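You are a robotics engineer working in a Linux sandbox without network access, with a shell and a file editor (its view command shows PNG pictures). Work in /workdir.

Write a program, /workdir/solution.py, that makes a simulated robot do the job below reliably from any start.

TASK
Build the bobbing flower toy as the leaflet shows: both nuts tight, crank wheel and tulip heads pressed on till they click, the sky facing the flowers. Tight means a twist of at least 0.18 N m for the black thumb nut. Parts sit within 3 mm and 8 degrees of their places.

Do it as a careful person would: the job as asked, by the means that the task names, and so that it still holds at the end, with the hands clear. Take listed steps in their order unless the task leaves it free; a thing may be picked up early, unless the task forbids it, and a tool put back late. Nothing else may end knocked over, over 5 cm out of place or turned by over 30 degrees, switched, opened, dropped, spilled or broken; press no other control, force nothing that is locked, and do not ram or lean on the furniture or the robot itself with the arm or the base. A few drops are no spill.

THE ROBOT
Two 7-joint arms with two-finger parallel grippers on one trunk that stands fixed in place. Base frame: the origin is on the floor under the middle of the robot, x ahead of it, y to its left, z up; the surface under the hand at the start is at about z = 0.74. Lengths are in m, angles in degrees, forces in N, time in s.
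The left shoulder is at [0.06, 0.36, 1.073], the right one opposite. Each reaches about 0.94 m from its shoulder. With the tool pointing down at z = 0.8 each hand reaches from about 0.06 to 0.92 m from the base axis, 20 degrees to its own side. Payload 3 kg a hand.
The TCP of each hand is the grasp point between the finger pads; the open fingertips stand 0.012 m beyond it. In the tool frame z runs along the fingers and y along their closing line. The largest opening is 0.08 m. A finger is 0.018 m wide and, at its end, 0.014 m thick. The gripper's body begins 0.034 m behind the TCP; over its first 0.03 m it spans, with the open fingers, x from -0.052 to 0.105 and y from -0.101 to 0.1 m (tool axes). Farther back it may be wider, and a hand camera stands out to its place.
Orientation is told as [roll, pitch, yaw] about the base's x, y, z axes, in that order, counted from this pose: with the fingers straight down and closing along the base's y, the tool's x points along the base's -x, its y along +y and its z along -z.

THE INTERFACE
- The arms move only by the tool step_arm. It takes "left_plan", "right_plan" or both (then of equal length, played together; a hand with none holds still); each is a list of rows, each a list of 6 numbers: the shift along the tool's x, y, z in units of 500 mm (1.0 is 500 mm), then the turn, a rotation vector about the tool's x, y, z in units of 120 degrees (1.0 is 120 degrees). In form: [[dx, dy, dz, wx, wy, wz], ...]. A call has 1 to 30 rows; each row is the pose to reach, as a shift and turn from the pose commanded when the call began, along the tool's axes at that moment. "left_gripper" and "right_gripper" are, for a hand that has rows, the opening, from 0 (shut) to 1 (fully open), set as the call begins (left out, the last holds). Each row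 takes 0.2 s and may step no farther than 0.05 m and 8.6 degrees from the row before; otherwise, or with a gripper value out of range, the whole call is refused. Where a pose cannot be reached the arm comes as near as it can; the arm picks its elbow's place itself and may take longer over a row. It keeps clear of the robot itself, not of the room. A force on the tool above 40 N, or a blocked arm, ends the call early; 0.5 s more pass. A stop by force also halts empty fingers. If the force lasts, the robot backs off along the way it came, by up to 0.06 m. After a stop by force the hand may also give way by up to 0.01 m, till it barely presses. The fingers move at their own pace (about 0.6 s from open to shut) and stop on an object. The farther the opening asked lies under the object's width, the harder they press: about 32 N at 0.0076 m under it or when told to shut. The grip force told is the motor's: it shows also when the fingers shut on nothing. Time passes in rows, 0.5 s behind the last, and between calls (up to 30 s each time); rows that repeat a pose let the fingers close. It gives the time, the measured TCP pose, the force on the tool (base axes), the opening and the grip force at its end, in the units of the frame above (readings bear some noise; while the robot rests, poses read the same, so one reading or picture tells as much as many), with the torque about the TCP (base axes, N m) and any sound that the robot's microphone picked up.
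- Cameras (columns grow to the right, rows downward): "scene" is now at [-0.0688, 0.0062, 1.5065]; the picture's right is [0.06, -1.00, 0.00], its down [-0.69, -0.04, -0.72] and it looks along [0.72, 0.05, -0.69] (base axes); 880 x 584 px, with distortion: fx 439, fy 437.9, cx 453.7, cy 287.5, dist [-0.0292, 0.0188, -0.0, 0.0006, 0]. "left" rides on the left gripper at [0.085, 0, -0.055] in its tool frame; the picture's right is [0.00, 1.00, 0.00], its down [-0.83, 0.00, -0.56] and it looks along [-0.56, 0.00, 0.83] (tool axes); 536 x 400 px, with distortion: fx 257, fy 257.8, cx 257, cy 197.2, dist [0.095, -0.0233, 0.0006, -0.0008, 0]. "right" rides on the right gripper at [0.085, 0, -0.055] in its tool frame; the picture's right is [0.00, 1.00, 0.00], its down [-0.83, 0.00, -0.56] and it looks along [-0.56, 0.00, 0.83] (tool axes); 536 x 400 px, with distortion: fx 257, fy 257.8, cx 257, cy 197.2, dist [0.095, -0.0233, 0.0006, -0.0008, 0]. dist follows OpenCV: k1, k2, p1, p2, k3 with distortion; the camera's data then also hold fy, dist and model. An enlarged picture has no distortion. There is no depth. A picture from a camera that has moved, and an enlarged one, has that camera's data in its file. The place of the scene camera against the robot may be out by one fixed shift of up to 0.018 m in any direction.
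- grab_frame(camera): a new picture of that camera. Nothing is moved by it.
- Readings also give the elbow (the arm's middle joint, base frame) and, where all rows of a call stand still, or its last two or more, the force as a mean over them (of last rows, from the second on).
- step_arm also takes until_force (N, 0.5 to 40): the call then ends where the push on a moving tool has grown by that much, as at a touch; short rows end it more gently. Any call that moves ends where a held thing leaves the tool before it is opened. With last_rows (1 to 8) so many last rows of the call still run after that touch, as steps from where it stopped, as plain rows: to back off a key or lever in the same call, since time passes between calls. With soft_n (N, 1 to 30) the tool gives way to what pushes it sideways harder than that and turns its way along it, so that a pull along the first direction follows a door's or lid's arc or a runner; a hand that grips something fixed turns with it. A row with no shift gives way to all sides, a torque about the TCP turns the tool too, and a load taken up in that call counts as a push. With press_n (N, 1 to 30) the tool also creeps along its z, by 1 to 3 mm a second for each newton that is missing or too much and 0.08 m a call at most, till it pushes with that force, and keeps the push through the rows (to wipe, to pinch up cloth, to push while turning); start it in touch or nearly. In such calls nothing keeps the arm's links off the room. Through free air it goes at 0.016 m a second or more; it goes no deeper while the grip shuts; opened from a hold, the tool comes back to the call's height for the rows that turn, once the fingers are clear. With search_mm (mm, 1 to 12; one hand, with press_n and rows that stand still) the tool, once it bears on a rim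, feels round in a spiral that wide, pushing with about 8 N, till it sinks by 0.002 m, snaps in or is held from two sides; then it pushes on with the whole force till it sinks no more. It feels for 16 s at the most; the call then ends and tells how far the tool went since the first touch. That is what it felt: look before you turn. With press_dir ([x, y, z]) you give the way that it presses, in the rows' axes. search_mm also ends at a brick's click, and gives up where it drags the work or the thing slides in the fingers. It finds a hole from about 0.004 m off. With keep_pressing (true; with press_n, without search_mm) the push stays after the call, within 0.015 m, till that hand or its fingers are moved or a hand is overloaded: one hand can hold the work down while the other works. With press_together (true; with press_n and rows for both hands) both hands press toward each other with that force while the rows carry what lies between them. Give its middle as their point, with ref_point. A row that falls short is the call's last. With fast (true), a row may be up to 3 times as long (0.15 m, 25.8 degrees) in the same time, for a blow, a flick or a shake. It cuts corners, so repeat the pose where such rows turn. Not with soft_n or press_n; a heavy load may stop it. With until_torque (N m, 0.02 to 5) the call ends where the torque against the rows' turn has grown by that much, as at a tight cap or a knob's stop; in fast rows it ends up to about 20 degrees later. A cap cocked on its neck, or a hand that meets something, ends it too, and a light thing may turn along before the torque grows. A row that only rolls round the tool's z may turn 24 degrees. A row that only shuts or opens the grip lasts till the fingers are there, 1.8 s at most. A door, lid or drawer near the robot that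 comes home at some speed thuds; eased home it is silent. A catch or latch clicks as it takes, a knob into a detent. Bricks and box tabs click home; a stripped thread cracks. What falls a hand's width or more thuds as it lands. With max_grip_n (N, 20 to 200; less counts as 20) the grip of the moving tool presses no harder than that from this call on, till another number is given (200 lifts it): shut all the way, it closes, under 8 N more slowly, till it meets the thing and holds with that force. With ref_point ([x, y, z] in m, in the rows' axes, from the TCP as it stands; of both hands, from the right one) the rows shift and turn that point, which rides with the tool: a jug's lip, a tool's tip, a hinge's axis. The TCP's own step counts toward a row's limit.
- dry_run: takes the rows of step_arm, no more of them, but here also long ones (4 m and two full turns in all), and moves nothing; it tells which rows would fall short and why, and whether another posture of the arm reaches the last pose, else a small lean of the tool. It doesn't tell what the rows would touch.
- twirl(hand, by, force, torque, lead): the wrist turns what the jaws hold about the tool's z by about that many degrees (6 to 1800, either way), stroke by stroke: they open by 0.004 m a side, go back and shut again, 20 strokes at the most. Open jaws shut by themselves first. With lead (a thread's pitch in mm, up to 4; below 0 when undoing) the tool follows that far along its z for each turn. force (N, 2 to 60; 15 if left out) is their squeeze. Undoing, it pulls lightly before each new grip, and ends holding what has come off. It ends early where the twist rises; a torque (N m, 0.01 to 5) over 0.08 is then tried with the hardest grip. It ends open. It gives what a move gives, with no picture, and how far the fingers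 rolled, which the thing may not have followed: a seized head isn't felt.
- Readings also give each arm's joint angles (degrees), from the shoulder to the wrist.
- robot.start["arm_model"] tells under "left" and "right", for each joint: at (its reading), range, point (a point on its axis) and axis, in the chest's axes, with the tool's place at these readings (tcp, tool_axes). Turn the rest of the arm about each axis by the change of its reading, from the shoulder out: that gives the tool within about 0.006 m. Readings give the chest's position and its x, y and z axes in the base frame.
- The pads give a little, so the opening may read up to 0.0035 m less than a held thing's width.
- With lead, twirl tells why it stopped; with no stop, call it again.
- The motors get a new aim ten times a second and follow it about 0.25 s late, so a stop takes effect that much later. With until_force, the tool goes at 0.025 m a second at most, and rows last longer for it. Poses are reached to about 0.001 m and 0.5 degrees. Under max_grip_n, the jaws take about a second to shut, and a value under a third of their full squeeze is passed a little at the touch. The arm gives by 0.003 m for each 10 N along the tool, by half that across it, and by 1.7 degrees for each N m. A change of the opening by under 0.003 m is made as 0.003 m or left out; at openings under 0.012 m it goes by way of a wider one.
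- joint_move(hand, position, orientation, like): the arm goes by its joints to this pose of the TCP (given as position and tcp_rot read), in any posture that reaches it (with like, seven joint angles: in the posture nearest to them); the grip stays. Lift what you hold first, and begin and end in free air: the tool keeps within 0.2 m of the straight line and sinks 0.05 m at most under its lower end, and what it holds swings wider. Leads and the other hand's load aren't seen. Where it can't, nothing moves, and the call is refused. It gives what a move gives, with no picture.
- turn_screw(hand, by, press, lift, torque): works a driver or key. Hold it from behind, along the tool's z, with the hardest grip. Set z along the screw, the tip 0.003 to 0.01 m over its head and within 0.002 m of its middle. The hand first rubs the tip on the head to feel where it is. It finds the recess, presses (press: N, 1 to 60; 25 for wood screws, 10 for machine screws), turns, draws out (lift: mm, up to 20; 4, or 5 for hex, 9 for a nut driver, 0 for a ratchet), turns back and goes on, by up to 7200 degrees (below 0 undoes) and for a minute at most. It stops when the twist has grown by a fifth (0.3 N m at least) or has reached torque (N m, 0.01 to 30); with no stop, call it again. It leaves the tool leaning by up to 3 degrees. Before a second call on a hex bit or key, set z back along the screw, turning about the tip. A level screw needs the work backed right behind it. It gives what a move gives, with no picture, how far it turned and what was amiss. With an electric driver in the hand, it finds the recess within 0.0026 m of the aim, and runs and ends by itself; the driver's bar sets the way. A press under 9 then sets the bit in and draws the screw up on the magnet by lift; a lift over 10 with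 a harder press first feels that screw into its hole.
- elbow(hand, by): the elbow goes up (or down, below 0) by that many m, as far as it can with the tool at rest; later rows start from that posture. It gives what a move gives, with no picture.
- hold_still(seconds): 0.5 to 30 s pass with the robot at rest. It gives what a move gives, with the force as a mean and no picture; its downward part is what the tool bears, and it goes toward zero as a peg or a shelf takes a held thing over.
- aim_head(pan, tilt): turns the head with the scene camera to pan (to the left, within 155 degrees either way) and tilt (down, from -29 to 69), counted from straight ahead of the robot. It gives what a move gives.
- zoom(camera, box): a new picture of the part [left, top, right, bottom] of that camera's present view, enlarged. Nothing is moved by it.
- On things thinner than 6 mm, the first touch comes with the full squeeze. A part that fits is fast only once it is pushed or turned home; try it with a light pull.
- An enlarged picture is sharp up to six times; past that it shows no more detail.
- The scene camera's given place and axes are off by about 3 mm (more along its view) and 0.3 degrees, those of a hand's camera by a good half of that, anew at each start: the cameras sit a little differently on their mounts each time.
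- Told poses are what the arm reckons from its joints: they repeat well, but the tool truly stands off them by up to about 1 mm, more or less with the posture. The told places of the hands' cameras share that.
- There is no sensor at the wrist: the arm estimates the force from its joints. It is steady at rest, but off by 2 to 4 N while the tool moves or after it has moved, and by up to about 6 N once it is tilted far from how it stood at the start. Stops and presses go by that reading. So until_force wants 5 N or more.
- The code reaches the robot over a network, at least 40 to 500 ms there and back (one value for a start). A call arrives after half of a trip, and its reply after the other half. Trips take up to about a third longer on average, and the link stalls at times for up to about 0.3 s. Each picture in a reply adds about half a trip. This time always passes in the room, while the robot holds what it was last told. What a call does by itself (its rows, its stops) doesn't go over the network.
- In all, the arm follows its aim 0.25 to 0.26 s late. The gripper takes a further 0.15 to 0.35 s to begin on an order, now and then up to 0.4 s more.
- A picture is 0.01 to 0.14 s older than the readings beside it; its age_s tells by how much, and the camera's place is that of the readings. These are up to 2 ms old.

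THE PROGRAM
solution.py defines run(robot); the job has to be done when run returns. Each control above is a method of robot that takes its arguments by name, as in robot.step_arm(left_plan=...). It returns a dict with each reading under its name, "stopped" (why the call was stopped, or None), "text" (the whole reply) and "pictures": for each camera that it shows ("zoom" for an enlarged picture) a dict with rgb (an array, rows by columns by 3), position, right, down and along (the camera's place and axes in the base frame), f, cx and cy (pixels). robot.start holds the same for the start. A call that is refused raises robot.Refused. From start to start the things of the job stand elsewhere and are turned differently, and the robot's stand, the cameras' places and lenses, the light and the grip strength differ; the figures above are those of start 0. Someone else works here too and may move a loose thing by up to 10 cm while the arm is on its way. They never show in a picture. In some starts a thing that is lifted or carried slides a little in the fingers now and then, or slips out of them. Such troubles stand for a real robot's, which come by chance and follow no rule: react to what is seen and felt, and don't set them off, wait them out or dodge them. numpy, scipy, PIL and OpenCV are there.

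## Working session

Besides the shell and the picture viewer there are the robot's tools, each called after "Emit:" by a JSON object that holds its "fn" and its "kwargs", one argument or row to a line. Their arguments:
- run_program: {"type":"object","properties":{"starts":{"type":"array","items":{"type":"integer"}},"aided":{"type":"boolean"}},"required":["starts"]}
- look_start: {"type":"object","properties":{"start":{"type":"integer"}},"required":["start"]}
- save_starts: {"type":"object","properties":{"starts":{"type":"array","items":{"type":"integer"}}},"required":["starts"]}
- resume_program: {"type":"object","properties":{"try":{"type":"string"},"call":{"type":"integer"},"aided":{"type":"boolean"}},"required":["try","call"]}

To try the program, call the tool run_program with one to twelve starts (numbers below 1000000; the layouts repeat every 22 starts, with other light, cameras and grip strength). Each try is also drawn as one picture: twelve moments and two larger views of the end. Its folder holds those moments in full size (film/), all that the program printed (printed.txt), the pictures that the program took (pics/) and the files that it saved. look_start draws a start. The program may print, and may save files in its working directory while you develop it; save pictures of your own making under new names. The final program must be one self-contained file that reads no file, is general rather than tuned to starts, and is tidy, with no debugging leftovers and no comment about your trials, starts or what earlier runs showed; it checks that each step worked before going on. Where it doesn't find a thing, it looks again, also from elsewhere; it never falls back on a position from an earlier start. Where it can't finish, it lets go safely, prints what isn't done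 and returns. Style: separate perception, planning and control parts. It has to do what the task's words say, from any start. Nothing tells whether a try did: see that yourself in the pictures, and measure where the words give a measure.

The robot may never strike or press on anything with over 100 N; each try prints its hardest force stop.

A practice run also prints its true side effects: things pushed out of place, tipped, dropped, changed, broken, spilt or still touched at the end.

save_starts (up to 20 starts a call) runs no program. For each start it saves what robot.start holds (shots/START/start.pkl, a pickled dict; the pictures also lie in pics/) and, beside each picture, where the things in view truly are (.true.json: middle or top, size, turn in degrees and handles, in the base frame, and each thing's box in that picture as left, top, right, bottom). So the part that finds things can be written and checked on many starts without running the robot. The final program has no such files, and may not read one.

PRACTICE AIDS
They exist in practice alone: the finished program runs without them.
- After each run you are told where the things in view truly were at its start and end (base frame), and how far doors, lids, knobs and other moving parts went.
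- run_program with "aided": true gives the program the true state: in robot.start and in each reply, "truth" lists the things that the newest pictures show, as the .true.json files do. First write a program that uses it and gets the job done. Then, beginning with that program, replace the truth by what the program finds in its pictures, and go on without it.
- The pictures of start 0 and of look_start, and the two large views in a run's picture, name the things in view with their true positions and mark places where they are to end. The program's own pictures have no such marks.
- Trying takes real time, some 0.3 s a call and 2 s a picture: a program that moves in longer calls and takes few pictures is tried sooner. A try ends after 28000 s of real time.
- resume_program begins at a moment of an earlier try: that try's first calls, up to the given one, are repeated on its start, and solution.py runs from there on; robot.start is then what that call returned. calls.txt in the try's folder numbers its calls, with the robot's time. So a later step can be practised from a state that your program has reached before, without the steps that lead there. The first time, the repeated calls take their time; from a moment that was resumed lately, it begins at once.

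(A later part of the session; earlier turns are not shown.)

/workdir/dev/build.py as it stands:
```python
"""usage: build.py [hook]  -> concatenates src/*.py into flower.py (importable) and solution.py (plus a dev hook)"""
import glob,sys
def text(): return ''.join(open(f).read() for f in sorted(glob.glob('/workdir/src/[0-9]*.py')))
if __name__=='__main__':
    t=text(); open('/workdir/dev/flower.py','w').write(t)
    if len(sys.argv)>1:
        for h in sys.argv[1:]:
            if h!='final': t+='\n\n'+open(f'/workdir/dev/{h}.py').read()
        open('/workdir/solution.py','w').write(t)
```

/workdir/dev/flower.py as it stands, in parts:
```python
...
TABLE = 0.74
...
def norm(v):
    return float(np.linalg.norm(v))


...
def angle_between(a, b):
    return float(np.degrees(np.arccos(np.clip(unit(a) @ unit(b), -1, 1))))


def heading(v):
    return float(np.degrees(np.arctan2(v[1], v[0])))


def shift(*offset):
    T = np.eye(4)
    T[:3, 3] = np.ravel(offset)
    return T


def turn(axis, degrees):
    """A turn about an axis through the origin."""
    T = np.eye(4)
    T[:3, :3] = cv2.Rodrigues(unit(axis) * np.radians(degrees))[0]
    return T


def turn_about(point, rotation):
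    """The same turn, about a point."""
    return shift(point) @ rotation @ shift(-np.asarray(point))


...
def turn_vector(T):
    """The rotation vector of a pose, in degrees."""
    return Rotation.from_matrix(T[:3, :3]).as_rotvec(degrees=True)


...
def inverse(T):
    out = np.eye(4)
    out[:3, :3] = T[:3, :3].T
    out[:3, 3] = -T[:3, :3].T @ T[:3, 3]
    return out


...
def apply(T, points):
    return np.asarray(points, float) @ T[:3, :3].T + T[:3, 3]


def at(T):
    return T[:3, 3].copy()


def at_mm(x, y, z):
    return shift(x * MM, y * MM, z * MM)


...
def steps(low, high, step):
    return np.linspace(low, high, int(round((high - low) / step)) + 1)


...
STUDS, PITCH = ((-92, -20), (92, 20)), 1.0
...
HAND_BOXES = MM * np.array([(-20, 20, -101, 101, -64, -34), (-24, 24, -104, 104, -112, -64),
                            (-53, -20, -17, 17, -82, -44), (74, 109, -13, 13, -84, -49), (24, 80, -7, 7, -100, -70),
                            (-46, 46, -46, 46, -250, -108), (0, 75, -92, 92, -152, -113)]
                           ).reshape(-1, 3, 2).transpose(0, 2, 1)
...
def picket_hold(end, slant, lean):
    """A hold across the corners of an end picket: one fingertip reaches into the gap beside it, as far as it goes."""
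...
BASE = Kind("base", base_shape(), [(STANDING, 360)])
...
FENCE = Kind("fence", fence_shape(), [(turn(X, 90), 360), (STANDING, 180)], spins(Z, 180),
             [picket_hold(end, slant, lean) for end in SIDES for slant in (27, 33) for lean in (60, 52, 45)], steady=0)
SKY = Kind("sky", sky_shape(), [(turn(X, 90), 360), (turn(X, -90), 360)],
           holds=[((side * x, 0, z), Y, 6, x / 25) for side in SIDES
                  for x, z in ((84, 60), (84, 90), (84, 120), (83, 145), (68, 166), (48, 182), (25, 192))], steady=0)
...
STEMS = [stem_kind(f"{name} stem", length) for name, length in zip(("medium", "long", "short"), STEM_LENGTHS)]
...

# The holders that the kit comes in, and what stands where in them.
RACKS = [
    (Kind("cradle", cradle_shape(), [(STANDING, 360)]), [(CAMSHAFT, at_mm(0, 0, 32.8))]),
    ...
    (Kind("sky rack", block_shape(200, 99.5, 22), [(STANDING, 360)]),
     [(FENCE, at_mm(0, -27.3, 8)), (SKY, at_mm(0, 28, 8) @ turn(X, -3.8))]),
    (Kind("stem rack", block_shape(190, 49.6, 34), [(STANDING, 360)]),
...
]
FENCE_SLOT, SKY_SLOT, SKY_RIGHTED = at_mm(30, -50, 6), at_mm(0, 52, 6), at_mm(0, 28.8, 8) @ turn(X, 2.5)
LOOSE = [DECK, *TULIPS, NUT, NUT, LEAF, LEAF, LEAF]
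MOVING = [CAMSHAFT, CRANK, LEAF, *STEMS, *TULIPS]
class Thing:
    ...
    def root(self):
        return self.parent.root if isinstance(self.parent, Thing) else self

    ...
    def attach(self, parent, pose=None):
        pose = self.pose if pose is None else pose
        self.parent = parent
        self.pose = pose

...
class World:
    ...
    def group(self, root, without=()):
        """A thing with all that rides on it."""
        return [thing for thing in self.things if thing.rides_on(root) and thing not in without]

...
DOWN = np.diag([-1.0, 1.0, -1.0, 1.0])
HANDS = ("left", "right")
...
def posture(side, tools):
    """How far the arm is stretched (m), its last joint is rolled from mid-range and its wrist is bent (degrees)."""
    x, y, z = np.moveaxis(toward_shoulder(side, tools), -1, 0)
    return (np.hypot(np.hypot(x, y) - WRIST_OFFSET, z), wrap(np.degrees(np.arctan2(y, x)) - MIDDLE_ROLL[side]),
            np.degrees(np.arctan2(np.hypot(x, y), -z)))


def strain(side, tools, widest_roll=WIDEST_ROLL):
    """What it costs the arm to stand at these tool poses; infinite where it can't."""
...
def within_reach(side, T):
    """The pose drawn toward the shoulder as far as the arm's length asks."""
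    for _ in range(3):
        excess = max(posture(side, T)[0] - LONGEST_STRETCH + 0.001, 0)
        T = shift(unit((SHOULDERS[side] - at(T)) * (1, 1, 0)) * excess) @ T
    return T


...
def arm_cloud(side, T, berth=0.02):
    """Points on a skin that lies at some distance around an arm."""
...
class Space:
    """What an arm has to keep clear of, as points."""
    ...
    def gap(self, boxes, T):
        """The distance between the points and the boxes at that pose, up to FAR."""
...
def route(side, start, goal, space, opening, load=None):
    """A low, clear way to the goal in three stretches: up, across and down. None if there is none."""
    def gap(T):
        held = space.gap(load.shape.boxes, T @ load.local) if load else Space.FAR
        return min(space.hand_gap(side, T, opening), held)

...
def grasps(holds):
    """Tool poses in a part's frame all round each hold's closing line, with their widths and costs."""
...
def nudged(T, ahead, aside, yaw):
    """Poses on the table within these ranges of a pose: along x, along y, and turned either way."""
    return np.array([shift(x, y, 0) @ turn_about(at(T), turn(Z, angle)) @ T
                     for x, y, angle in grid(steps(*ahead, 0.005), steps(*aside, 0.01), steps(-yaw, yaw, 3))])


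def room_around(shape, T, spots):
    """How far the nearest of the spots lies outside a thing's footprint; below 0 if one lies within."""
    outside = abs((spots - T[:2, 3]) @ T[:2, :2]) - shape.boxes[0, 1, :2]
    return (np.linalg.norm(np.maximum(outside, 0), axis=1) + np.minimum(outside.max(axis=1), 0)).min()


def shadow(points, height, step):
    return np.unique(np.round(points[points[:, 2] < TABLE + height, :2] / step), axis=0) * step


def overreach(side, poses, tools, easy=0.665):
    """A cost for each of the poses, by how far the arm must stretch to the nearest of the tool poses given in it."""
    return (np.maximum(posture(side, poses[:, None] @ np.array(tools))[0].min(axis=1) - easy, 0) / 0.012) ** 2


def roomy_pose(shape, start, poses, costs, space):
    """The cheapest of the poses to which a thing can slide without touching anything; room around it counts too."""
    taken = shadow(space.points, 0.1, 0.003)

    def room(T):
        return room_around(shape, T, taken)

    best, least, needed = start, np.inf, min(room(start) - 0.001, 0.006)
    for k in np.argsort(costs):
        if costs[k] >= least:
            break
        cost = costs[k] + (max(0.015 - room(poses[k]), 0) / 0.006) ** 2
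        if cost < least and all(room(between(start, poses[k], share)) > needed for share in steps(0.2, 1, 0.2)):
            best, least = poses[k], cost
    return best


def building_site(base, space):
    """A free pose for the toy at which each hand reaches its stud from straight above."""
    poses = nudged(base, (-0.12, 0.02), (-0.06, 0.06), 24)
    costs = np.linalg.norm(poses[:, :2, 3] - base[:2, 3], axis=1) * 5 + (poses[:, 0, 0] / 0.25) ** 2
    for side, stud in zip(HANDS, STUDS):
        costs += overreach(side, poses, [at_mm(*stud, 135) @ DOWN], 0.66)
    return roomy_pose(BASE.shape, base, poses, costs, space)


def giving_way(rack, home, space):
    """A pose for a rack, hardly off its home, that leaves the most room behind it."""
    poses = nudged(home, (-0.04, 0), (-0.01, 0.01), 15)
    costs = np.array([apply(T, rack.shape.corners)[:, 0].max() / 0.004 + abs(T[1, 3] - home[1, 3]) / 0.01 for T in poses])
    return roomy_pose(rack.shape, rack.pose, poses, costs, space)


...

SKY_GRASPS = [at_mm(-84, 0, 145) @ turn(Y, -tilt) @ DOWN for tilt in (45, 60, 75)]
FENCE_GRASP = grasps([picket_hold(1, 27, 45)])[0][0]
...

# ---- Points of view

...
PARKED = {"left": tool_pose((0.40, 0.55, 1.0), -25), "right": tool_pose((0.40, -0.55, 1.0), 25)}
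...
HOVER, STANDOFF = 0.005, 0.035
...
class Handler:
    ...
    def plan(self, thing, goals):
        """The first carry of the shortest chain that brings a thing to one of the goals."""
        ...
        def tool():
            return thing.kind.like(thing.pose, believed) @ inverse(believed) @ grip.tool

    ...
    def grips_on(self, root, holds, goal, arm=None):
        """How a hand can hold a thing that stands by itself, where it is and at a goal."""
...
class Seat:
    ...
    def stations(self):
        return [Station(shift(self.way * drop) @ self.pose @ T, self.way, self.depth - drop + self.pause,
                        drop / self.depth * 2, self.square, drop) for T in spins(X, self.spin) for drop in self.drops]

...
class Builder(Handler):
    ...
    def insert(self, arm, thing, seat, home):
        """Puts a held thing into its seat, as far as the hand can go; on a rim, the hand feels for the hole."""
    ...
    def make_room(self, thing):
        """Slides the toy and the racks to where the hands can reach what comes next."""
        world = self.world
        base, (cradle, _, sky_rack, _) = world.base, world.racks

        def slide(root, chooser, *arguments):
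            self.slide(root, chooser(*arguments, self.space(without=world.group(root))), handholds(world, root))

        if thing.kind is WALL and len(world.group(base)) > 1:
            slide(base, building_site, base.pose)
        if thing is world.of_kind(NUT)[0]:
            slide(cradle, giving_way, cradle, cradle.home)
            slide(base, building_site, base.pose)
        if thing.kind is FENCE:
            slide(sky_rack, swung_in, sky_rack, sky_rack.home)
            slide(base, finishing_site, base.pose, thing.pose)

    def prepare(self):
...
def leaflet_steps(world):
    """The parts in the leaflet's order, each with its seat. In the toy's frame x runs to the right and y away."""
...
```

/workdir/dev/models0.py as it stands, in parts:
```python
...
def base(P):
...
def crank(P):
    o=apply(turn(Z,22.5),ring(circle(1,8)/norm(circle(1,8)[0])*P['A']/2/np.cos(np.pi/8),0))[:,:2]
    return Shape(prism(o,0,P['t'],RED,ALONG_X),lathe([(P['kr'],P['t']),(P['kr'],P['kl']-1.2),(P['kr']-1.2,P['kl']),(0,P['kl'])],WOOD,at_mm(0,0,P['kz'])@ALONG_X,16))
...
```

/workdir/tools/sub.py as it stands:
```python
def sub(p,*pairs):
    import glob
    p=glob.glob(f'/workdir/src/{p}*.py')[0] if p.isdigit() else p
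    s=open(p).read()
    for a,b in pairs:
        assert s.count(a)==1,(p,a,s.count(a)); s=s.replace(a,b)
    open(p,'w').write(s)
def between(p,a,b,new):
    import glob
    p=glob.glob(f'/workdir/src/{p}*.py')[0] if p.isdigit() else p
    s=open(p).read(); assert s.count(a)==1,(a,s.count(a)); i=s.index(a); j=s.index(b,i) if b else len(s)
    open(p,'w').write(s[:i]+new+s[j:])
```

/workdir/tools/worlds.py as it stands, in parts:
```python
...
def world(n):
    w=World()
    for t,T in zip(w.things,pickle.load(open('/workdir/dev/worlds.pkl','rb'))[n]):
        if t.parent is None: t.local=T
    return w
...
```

View /workdir/pics/a.png

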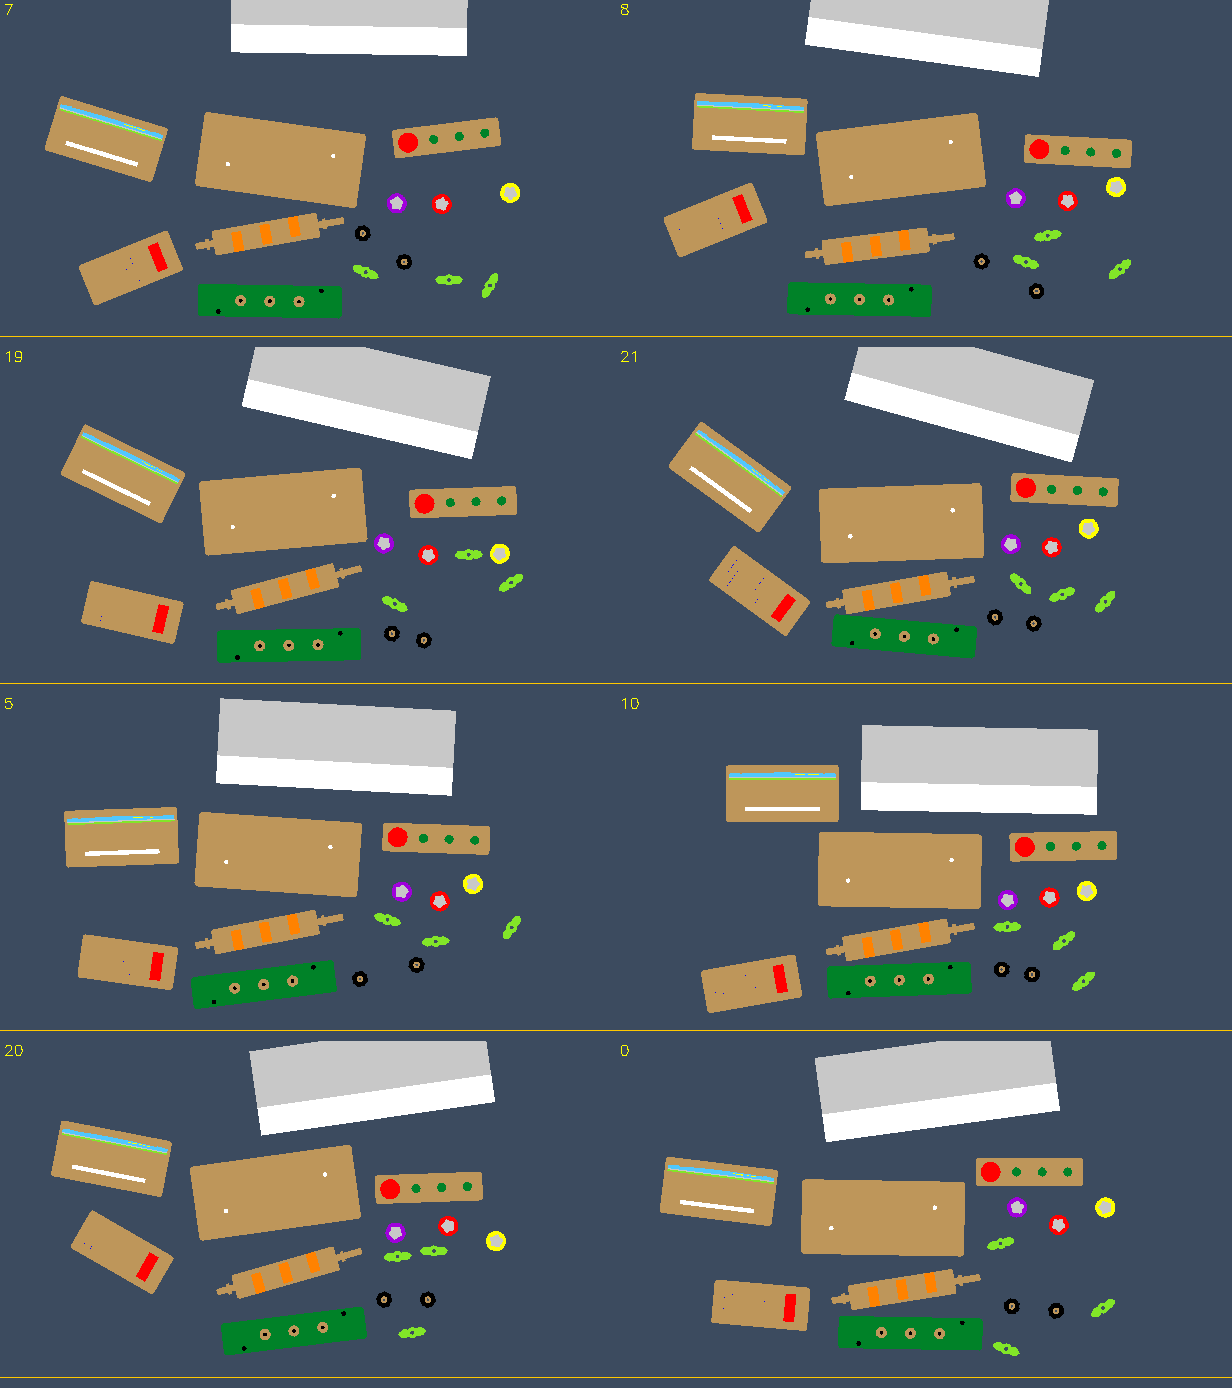

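```bash
cd /workdir && python - <<'EOF'
import sys; sys.path.insert(0,'tools')
from sub import *
between('50','def overreach(','def roomy_pose(','''def effort(side, tools):
    """The strain at these tool poses, going on smoothly where they are out of reach."""
    return np.minimum(strain(side, tools), 12) + (np.maximum(posture(side, tools)[0] - 0.675, 0) / 0.012) ** 2


''')
between('50','def building_site(','def giving_way(','''def building_site(base, space):
    """A free pose for the toy at which each hand reaches its stud from straight above, with room for the crank."""
    poses = nudged(base, (-0.12, 0.02), (-0.06, 0.06), 24)
    costs = np.linalg.norm(poses[:, :2, 3] - base[:2, 3], axis=1) * 5 + (poses[:, 0, 0] / 0.25) ** 2
    for side, stud in zip(HANDS, STUDS):
        costs += effort(side, poses @ at_mm(*stud, 135) @ DOWN)
    room = cKDTree(shadow(space.points, 0.1, 0.003)).query((poses @ at_mm(150, 0, 0))[:, :2, 3])[0]
    return roomy_pose(BASE.shape, base, poses, costs + (np.maximum(0.055 - room, 0) / 0.018) ** 2, space)


''')
between('50','SKY_GRASPS = [','# ---- Points of view','''def usable_grasps(kind, seat, toy):
    """The grasps of a part that keep the hand clear of it and of the toy's points when it stands in its seat."""
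    tools, widths, costs = grasps(kind.holds)
    space = Space([apply(shift(0, 0, TABLE) @ inverse(seat), toy), kind.shape.cloud + (0, 0, TABLE)])
    clear = [tool[2, 2] < -0.3 and space.gap(HAND_BOXES, shift(0, 0, TABLE) @ tool) > 0.004 for tool in tools]
    return tools[clear], costs[clear]


def carrying_effort(grasping, starts, goals):
    """For each start and each goal of a part, the left arm's least effort with one of these grasps at both."""
    tools, costs = grasping
    at_start, at_goal = (effort("left", np.reshape(poses, (-1, 1, 4, 4)) @ tools) for poses in (starts, goals))
    return (at_start[:, None] + at_goal[None] + costs).min(axis=-1)


def swung_in(rack, base, toy, space):
    """Where the sky's rack gets when it is pulled by the fence's left end till the left hand reaches the sky."""
    angles = steps(0, 21, 1.5)
    poses = np.array([rack.pose @ turn_about((0.115, 0, 0), turn(Z, angle)) for angle in angles])
    sites = nudged(base, (0, 0), (-0.04, 0), 6)
    efforts = carrying_effort(usable_grasps(SKY, base @ SKY_SLOT, toy), poses @ SKY_RIGHTED, sites @ SKY_SLOT)
    costs = efforts.min(axis=1) + angles / 10 + 1.5 * (angles > 0)
    costs[[norm(at(T) - at(rack.home)) > 0.043 or norm(turn_vector(inverse(rack.home) @ T)) > 25 for T in poses]] = np.inf
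    return roomy_pose(rack.shape, rack.pose, poses, costs, space)


def finishing_site(base, rack, toy, space):
    """A free pose for the toy that leaves the left hand room to take the fence, and has both slots in its reach."""
    poses, fence = nudged(base, (-0.04, 0.04), (-0.14, 0.02), 18), rack @ FENCE_IN_RACK
    fence_grasp = grasps([picket_hold(1, 27, 45)])[0][0]
    needed = shadow(arm_cloud("left", fence @ fence_grasp, 0), 0.16, 0.012)
    costs = np.array([(max(-room_around(BASE.shape, T, needed), 0) / 0.012) ** 2 + 5 * norm(at(T) - at(base)) for T in poses])
    costs += effort("left", poses @ FENCE_SLOT @ fence_grasp) + (poses[:, 0, 0] / 0.25) ** 2
    costs += carrying_effort(usable_grasps(SKY, base @ SKY_SLOT, toy), rack @ SKY_RIGHTED, poses @ SKY_SLOT)[0]
    return roomy_pose(BASE.shape, base, poses, costs, space)


''')
sub('25',("# The holders that the kit comes in, and what stands where in them.\n","FENCE_SLOT, SKY_SLOT = at_mm(30, -50, 6), at_mm(0, 52, 6)\nFENCE_IN_RACK, SKY_RIGHTED = at_mm(0, -27.3, 8), at_mm(0, 28.8, 8) @ turn(X, 2.5)\n\n# The holders that the kit comes in, and what stands where in them.\n"),
("[(FENCE, at_mm(0, -27.3, 8)), (SKY","[(FENCE, FENCE_IN_RACK), (SKY"),
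("FENCE_SLOT, SKY_SLOT, SKY_RIGHTED = at_mm(30, -50, 6), at_mm(0, 52, 6), at_mm(0, 28.8, 8) @ turn(X, 2.5)\n",""))
sub('70',("""            slide(sky_rack, swung_in, sky_rack, sky_rack.home)
            slide(base, finishing_site, base.pose, thing.pose)
""","""            toy = np.vstack([apply(part.pose, part.shape.cloud) for part in world.group(base)])
            slide(sky_rack, swung_in, sky_rack, base.pose, toy)
            slide(base, finishing_site, base.pose, sky_rack.pose, toy)
"""))
EOF
cat > tools/dry.py <<'EOF'
"dry.py layouts [steps]: the planner on the true layouts, nothing moves"
import sys,time; sys.path.insert(0,'/workdir/tools')
from worlds import *
def PS(T): return f"{angle_between(T[:3,2],-Z):.0f}>{heading(T[:3,2]):.0f}"
class FakeArm(Arm):
    pose=None; opening=.08
class Dry(Builder):
    def __init__(s,w):
        s.world=w; s.out=[]; s.rig=s; s.arms={h:FakeArm(s,h) for h in HANDS}; s.reset()
        for r in w.racks: r.home=r.pose
    def reset(s):
        for h,a in s.arms.items(): a.pose=PARKED[h]; a.load=None
    def way(s,arm,goal,opening):
        if route(arm.side,arm.pose,goal,s.space(arm),opening,arm.load) is None: s.out.append('NOWAY')
        arm.pose=goal
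    def slide(s,root,goal,holds,least=.03):
        if norm(apply(goal,root.shape.corners)-apply(root.pose,root.shape.corners))<least: return
        d=at(goal)-at(root.pose); m=f"<{root.kind.name[:3]} {d[0]*1000:.0f},{d[1]*1000:.0f},{turn_vector(inverse(root.pose)@goal)[2]:.0f}"
        try:
            if s.on: a,b=s.grips_on(root,holds,goal); m+=a.side[0].upper()
            root.pose=goal
        except Mishap: m+=' NOGRIP'
        if s.on or root.kind is BASE: s.out.append(m+'>')
    def carry_all(s,th,seat,verbose):
        m=''
        for _ in range(5):
            goals=seat.stations()
            try: a,b=s.plan(th,goals)
            except Mishap: m+='-'; continue
            arm=s.arms[a.side]; s.way(arm,shift(a.back)@a.tool,a.opening)
            th.pose=a.station.pose; arm.pose=a.tool; th.attach(arm); arm.load=th; arm.pose=shift(a.station.way*a.station.length)@a.tool
            s.way(arm,within_reach(arm.side,shift(b.station.way*(b.station.length+STANDOFF))@b.tool),a.width)
            th.attach(None,b.station.pose); arm.load=None; arm.pose=shift(b.back)@b.tool
            if b.station not in goals or True: s.way(arm,PARKED[arm.side],.08)
            m+=a.side[0].upper()+(f'({a.cost+b.cost:.0f})' if a.cost+b.cost>2.5 else '')+(f'v{b.station.short*1000:.0f}' if b.station.short else '')
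            if verbose: print(th.kind.name,PS(a.tool),round(a.cost,1),round(float(posture(a.side,a.tool)[0]),3),PS(b.tool),round(b.cost,1),round(float(posture(a.side,b.tool)[0]),3),(at(inverse(b.station.pose)@b.tool)*1000).round().tolist())
            if th.kind is SKY: m+=f"[{(inverse(b.station.pose)@b.tool)[0,3]*1000:.0f} {posture(a.side,a.tool)[0]:.3f} {posture(a.side,b.tool)[0]:.3f}]"
            if b.station in goals: return m,shift(-seat.way*b.station.short)@b.station.pose
        return m+'FAIL',seat.pose
def dry(n,verbose=False,only=None):
    w=world(n); b=Dry(w); b.out.append(f'{n}:')
    for k,(th,seat) in enumerate(leaflet_steps(w)):
        b.on=not only or k in only; b.make_room(th); T=seat.pose
        if not th.known: b.out.append('?'+th.kind.name[:3])
        elif b.on:
            if k==4: b.out.append('/'.join(f"{posture(s,w.base.pose@at_mm(*st,135)@DOWN)[0]:.3f}" for s,st in zip(HANDS,STUDS)))
            t=time.time(); m,T=b.carry_all(th,seat,verbose); b.out.append(th.kind.name[:3]+':'+m+(f'[{time.time()-t:.0f}s]' if time.time()-t>25 else ''))
        th.attach(seat.host,T)
        if th.kind in STEMS: th.pose=shift(0,0,-.006)@th.pose
    print(' '.join(b.out),flush=True); return w
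if __name__=='__main__':
    only=eval(sys.argv[2]) if len(sys.argv)>2 else None; ns=eval(sys.argv[1])
    for n in np.ravel(ns): dry(int(n),np.ndim(ns)==0,only)
EOF
python dev/build.py; export OMP_NUM_THREADS=1 OPENBLAS_NUM_THREADS=1; (timeout 560 python tools/dry.py "[19,20,21,5,10,7,8,0,1,2,3]" "[4,13,16,17,18]" > /tmp/d1.txt 2>&1 &  timeout 560 python tools/dry.py "[4,6,9,11,12,13,14,15,16,17,18]" "[4,13,16,17,18]" > /tmp/d2.txt 2>&1; wait); cat /tmp/d1.txt /tmp/d2.txt
```

```text
19: <bas -15,-10,-9> <cra -40,-0,-15L> <bas -50,20,15L> 0.593/0.703 nut:L pur:R <sky -40,11,21L> <bas -15,-50,-12R> fen:L(3) toa:Rv5 sky:-----FAIL
20: <bas -20,-20,-9> <cra -40,-0,-15L> <bas -55,-10,9L> 0.618/0.699 nut:L pur:R <sky -33,2,17L> fen:L(3) toa:R(3)v5 sky:-----FAIL
21: <bas -20,-20,6> <cra -40,0,-9L> <bas -25,10,0L> 0.604/0.687 nut:L pur:R <sky -38,18,21L> <bas -15,20,-6R> fen:L(3) toa:Rv5 sky:-----FAIL
5: <bas -25,-30,0> <cra -40,0,-12L> <bas -30,-10,15L> 0.623/0.702 nut:L pur:R <sky -18,-2,9L> <bas -25,0,-12R> fen:L(3) toa:R(3)v5 sky:Lv5[-25 0.675 0.674]
10: <bas -10,-20,0> <cra -40,0,-9L> <bas -35,10,12L> 0.599/0.693 nut:L pur:R(3) <sky -41,-8,21L> <bas -25,-100,-18R> fen:L(3) toa:-----FAIL[52s] sky:L[-83 0.685 0.684]
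7: <bas -20,-40,3> <cra -40,0,-9L> <bas -35,10,12R> 0.627/0.699 nut:L pur:R <sky -42,5,21L> <bas -5,-10,-3R> fen:L(3) toa:Rv5 sky:Lv5[-25 0.680 0.684]
8: <bas -45,-30,0> <cra -40,0,-6L> <bas -30,20,3L> 0.601/0.691 nut:L pur:R <sky -36,-4,18 NOGRIP> <bas -20,-20,-9R> fen:L(3) toa:Rv5 sky:-----FAIL
0: <bas -25,-20,6> <cra -40,0,-9L> <bas -25,0,6L> 0.587/0.696 nut:L pur:R <sky -21,1,11L> <bas -15,-40,-9R> fen:L(3) toa:R(3)v5 sky:Lv5[-25 0.682 0.654]
1: <bas 0,-20,-6> <cra -40,0,-12L> <bas -50,30,15L> 0.588/0.703 nut:L pur:R <sky -27,4,14L> <bas 0,-50,-9R> fen:L(3) toa:Rv5 sky:Lv5[-25 0.689 0.673]
2: <bas -30,-40,6> <cra -40,0,-12L> <bas -35,30,3L> 0.597/0.680 nut:L pur:R <sky -23,-7,12 NOGRIP> <bas -10,-60,-12R> fen:L(3) toa:R(3)v5 sky:-----FAIL
3: <bas -40,-20,-3> <cra -40,0,-3L> <bas -30,30,3L> 0.593/0.684 nut:L pur:R <sky -39,2,20L> <bas -10,-60,-9R> fen:L(3) toa:R(3)v5 sky:Lv5[-25 0.670 0.673]
4: <bas -5,-10,-3> <cra -40,0,-12L> <bas -35,10,15R> 0.618/0.696 nut:L pur:R <sky -17,-7,9 NOGRIP> <bas -20,-30,-12R> fen:L(3) toa:R(3)v5 sky:L[-83 0.705 0.670]
6: <bas -40,-30,-6> <cra -40,0,-12L> <bas -40,10,9L> 0.585/0.691 nut:L pur:R <sky -19,-8,10L> <bas 0,-80,-9R> fen:L(3) toa:Rv5 sky:Lv5[-25 0.647 0.681]
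9: <bas -20,0,-9> <cra -40,0,-3L> <bas -40,-10,18R> 0.609/0.693 nut:L <bas 0,30,-3R> pur:-R <bas -15,-120,-6R> fen:L(3) toa:R(3)v5 sky:Lv5[-25 0.658 0.696]
11: <bas -10,-10,3> <cra -40,0,-9L> <bas -35,-0,9L> 0.605/0.688 nut:L pur:R(3) <bas -10,-60,-6R> fen:L(3) toa:R(3)v5 sky:Lv5[-25 0.685 0.679]
12: <bas -15,-20,-3> <cra -40,-0,-12L> <bas -50,10,15R> 0.607/0.699 nut:L pur:R <sky -20,-7,11L> <bas -10,-40,-9R> fen:L(3) toa:Rv5 sky:Lv5[-25 0.674 0.681]
13: <bas -20,0,9> <cra -40,-0,-15L> <bas -35,20,3L> 0.565/0.685 nut:L pur:R <bas -5,-110,-12R> fen:L(3) toa:R(3)v5 sky:Lv5[-25 0.682 0.671]
14: <bas -25,-60,18> <cra -40,0,-9L> <bas -25,50,3L> 0.596/0.705 nut:RL pur:R <sky -27,2,14L> <bas -20,-20,-9R> fen:L(3) toa:Rv5 sky:Lv5[-25 0.685 0.654]
15: <bas -30,-60,-12> <cra -40,0,-9L> <bas -35,0,18R> 0.619/0.686 nut:L pur:R <bas -5,0,-6R> fen:L(3) toa:R(3)v5 sky:Lv5[-25 0.688 0.678]
16: <bas -40,-50,-18> <cra -40,0,-15L> <bas -45,30,12L> 0.597/0.698 nut:L pur:R <bas -10,-60,-9R> fen:L(3) toa:R(3)v5 sky:Lv5[-25 0.680 0.676]
17: <bas -25,-20,3> <cra -40,0,-3L> <bas -30,-10,12L> 0.607/0.688 nut:L pur:R <sky -38,10,20L> <bas -10,20,-6R> fen:L(3) toa:RLv5 sky:Lv5[-25 0.694 0.654]
18: <bas -50,10,-6> <cra -40,0,-3L> <bas -25,-10,12L> 0.575/0.692 nut:L pur:R <sky -20,-7,10 NOGRIP> <bas -5,-50,-12R> fen:L(3) toa:Rv5 sky:Lv5[-25 0.699 0.662]
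```

```bash
cd /workdir; wc -l src/*.py dev/*.py tools/*; ls runs | tail -5
```

```text
   110 src/10_geometry.py
   244 src/20_shapes.py
   141 src/25_things.py
   346 src/30_vision.py
   201 src/35_world.py
   469 src/50_planning.py
   157 src/60_control.py
   584 src/70_job.py
    46 src/80_steps.py
     9 dev/build.py
   102 dev/dbg.py
  2298 dev/flower.py
    58 dev/lib0.py
    94 dev/models0.py
    26 dev/s1.py
    26 dev/s2.py
    41 dev/survey.py
     7 dev/t1.py
    12 dev/t2.py
    10 dev/t3.py
     8 dev/t4.py
    41 tools/ba.py
     3 tools/brief.sh
     7 tools/cp.py
    45 tools/data.py
    53 tools/dry.py
    18 tools/grid.py
    23 tools/label.py
     4 tools/log.sh
    13 tools/mont.py
     9 tools/ov.py
    41 tools/replay.py
    12 tools/shots.py
    12 tools/sub.py
    11 tools/top.py
    34 tools/worlds.py
  5315 total
037_start0
038_start0
039_start0
040_start0
041_start0
```

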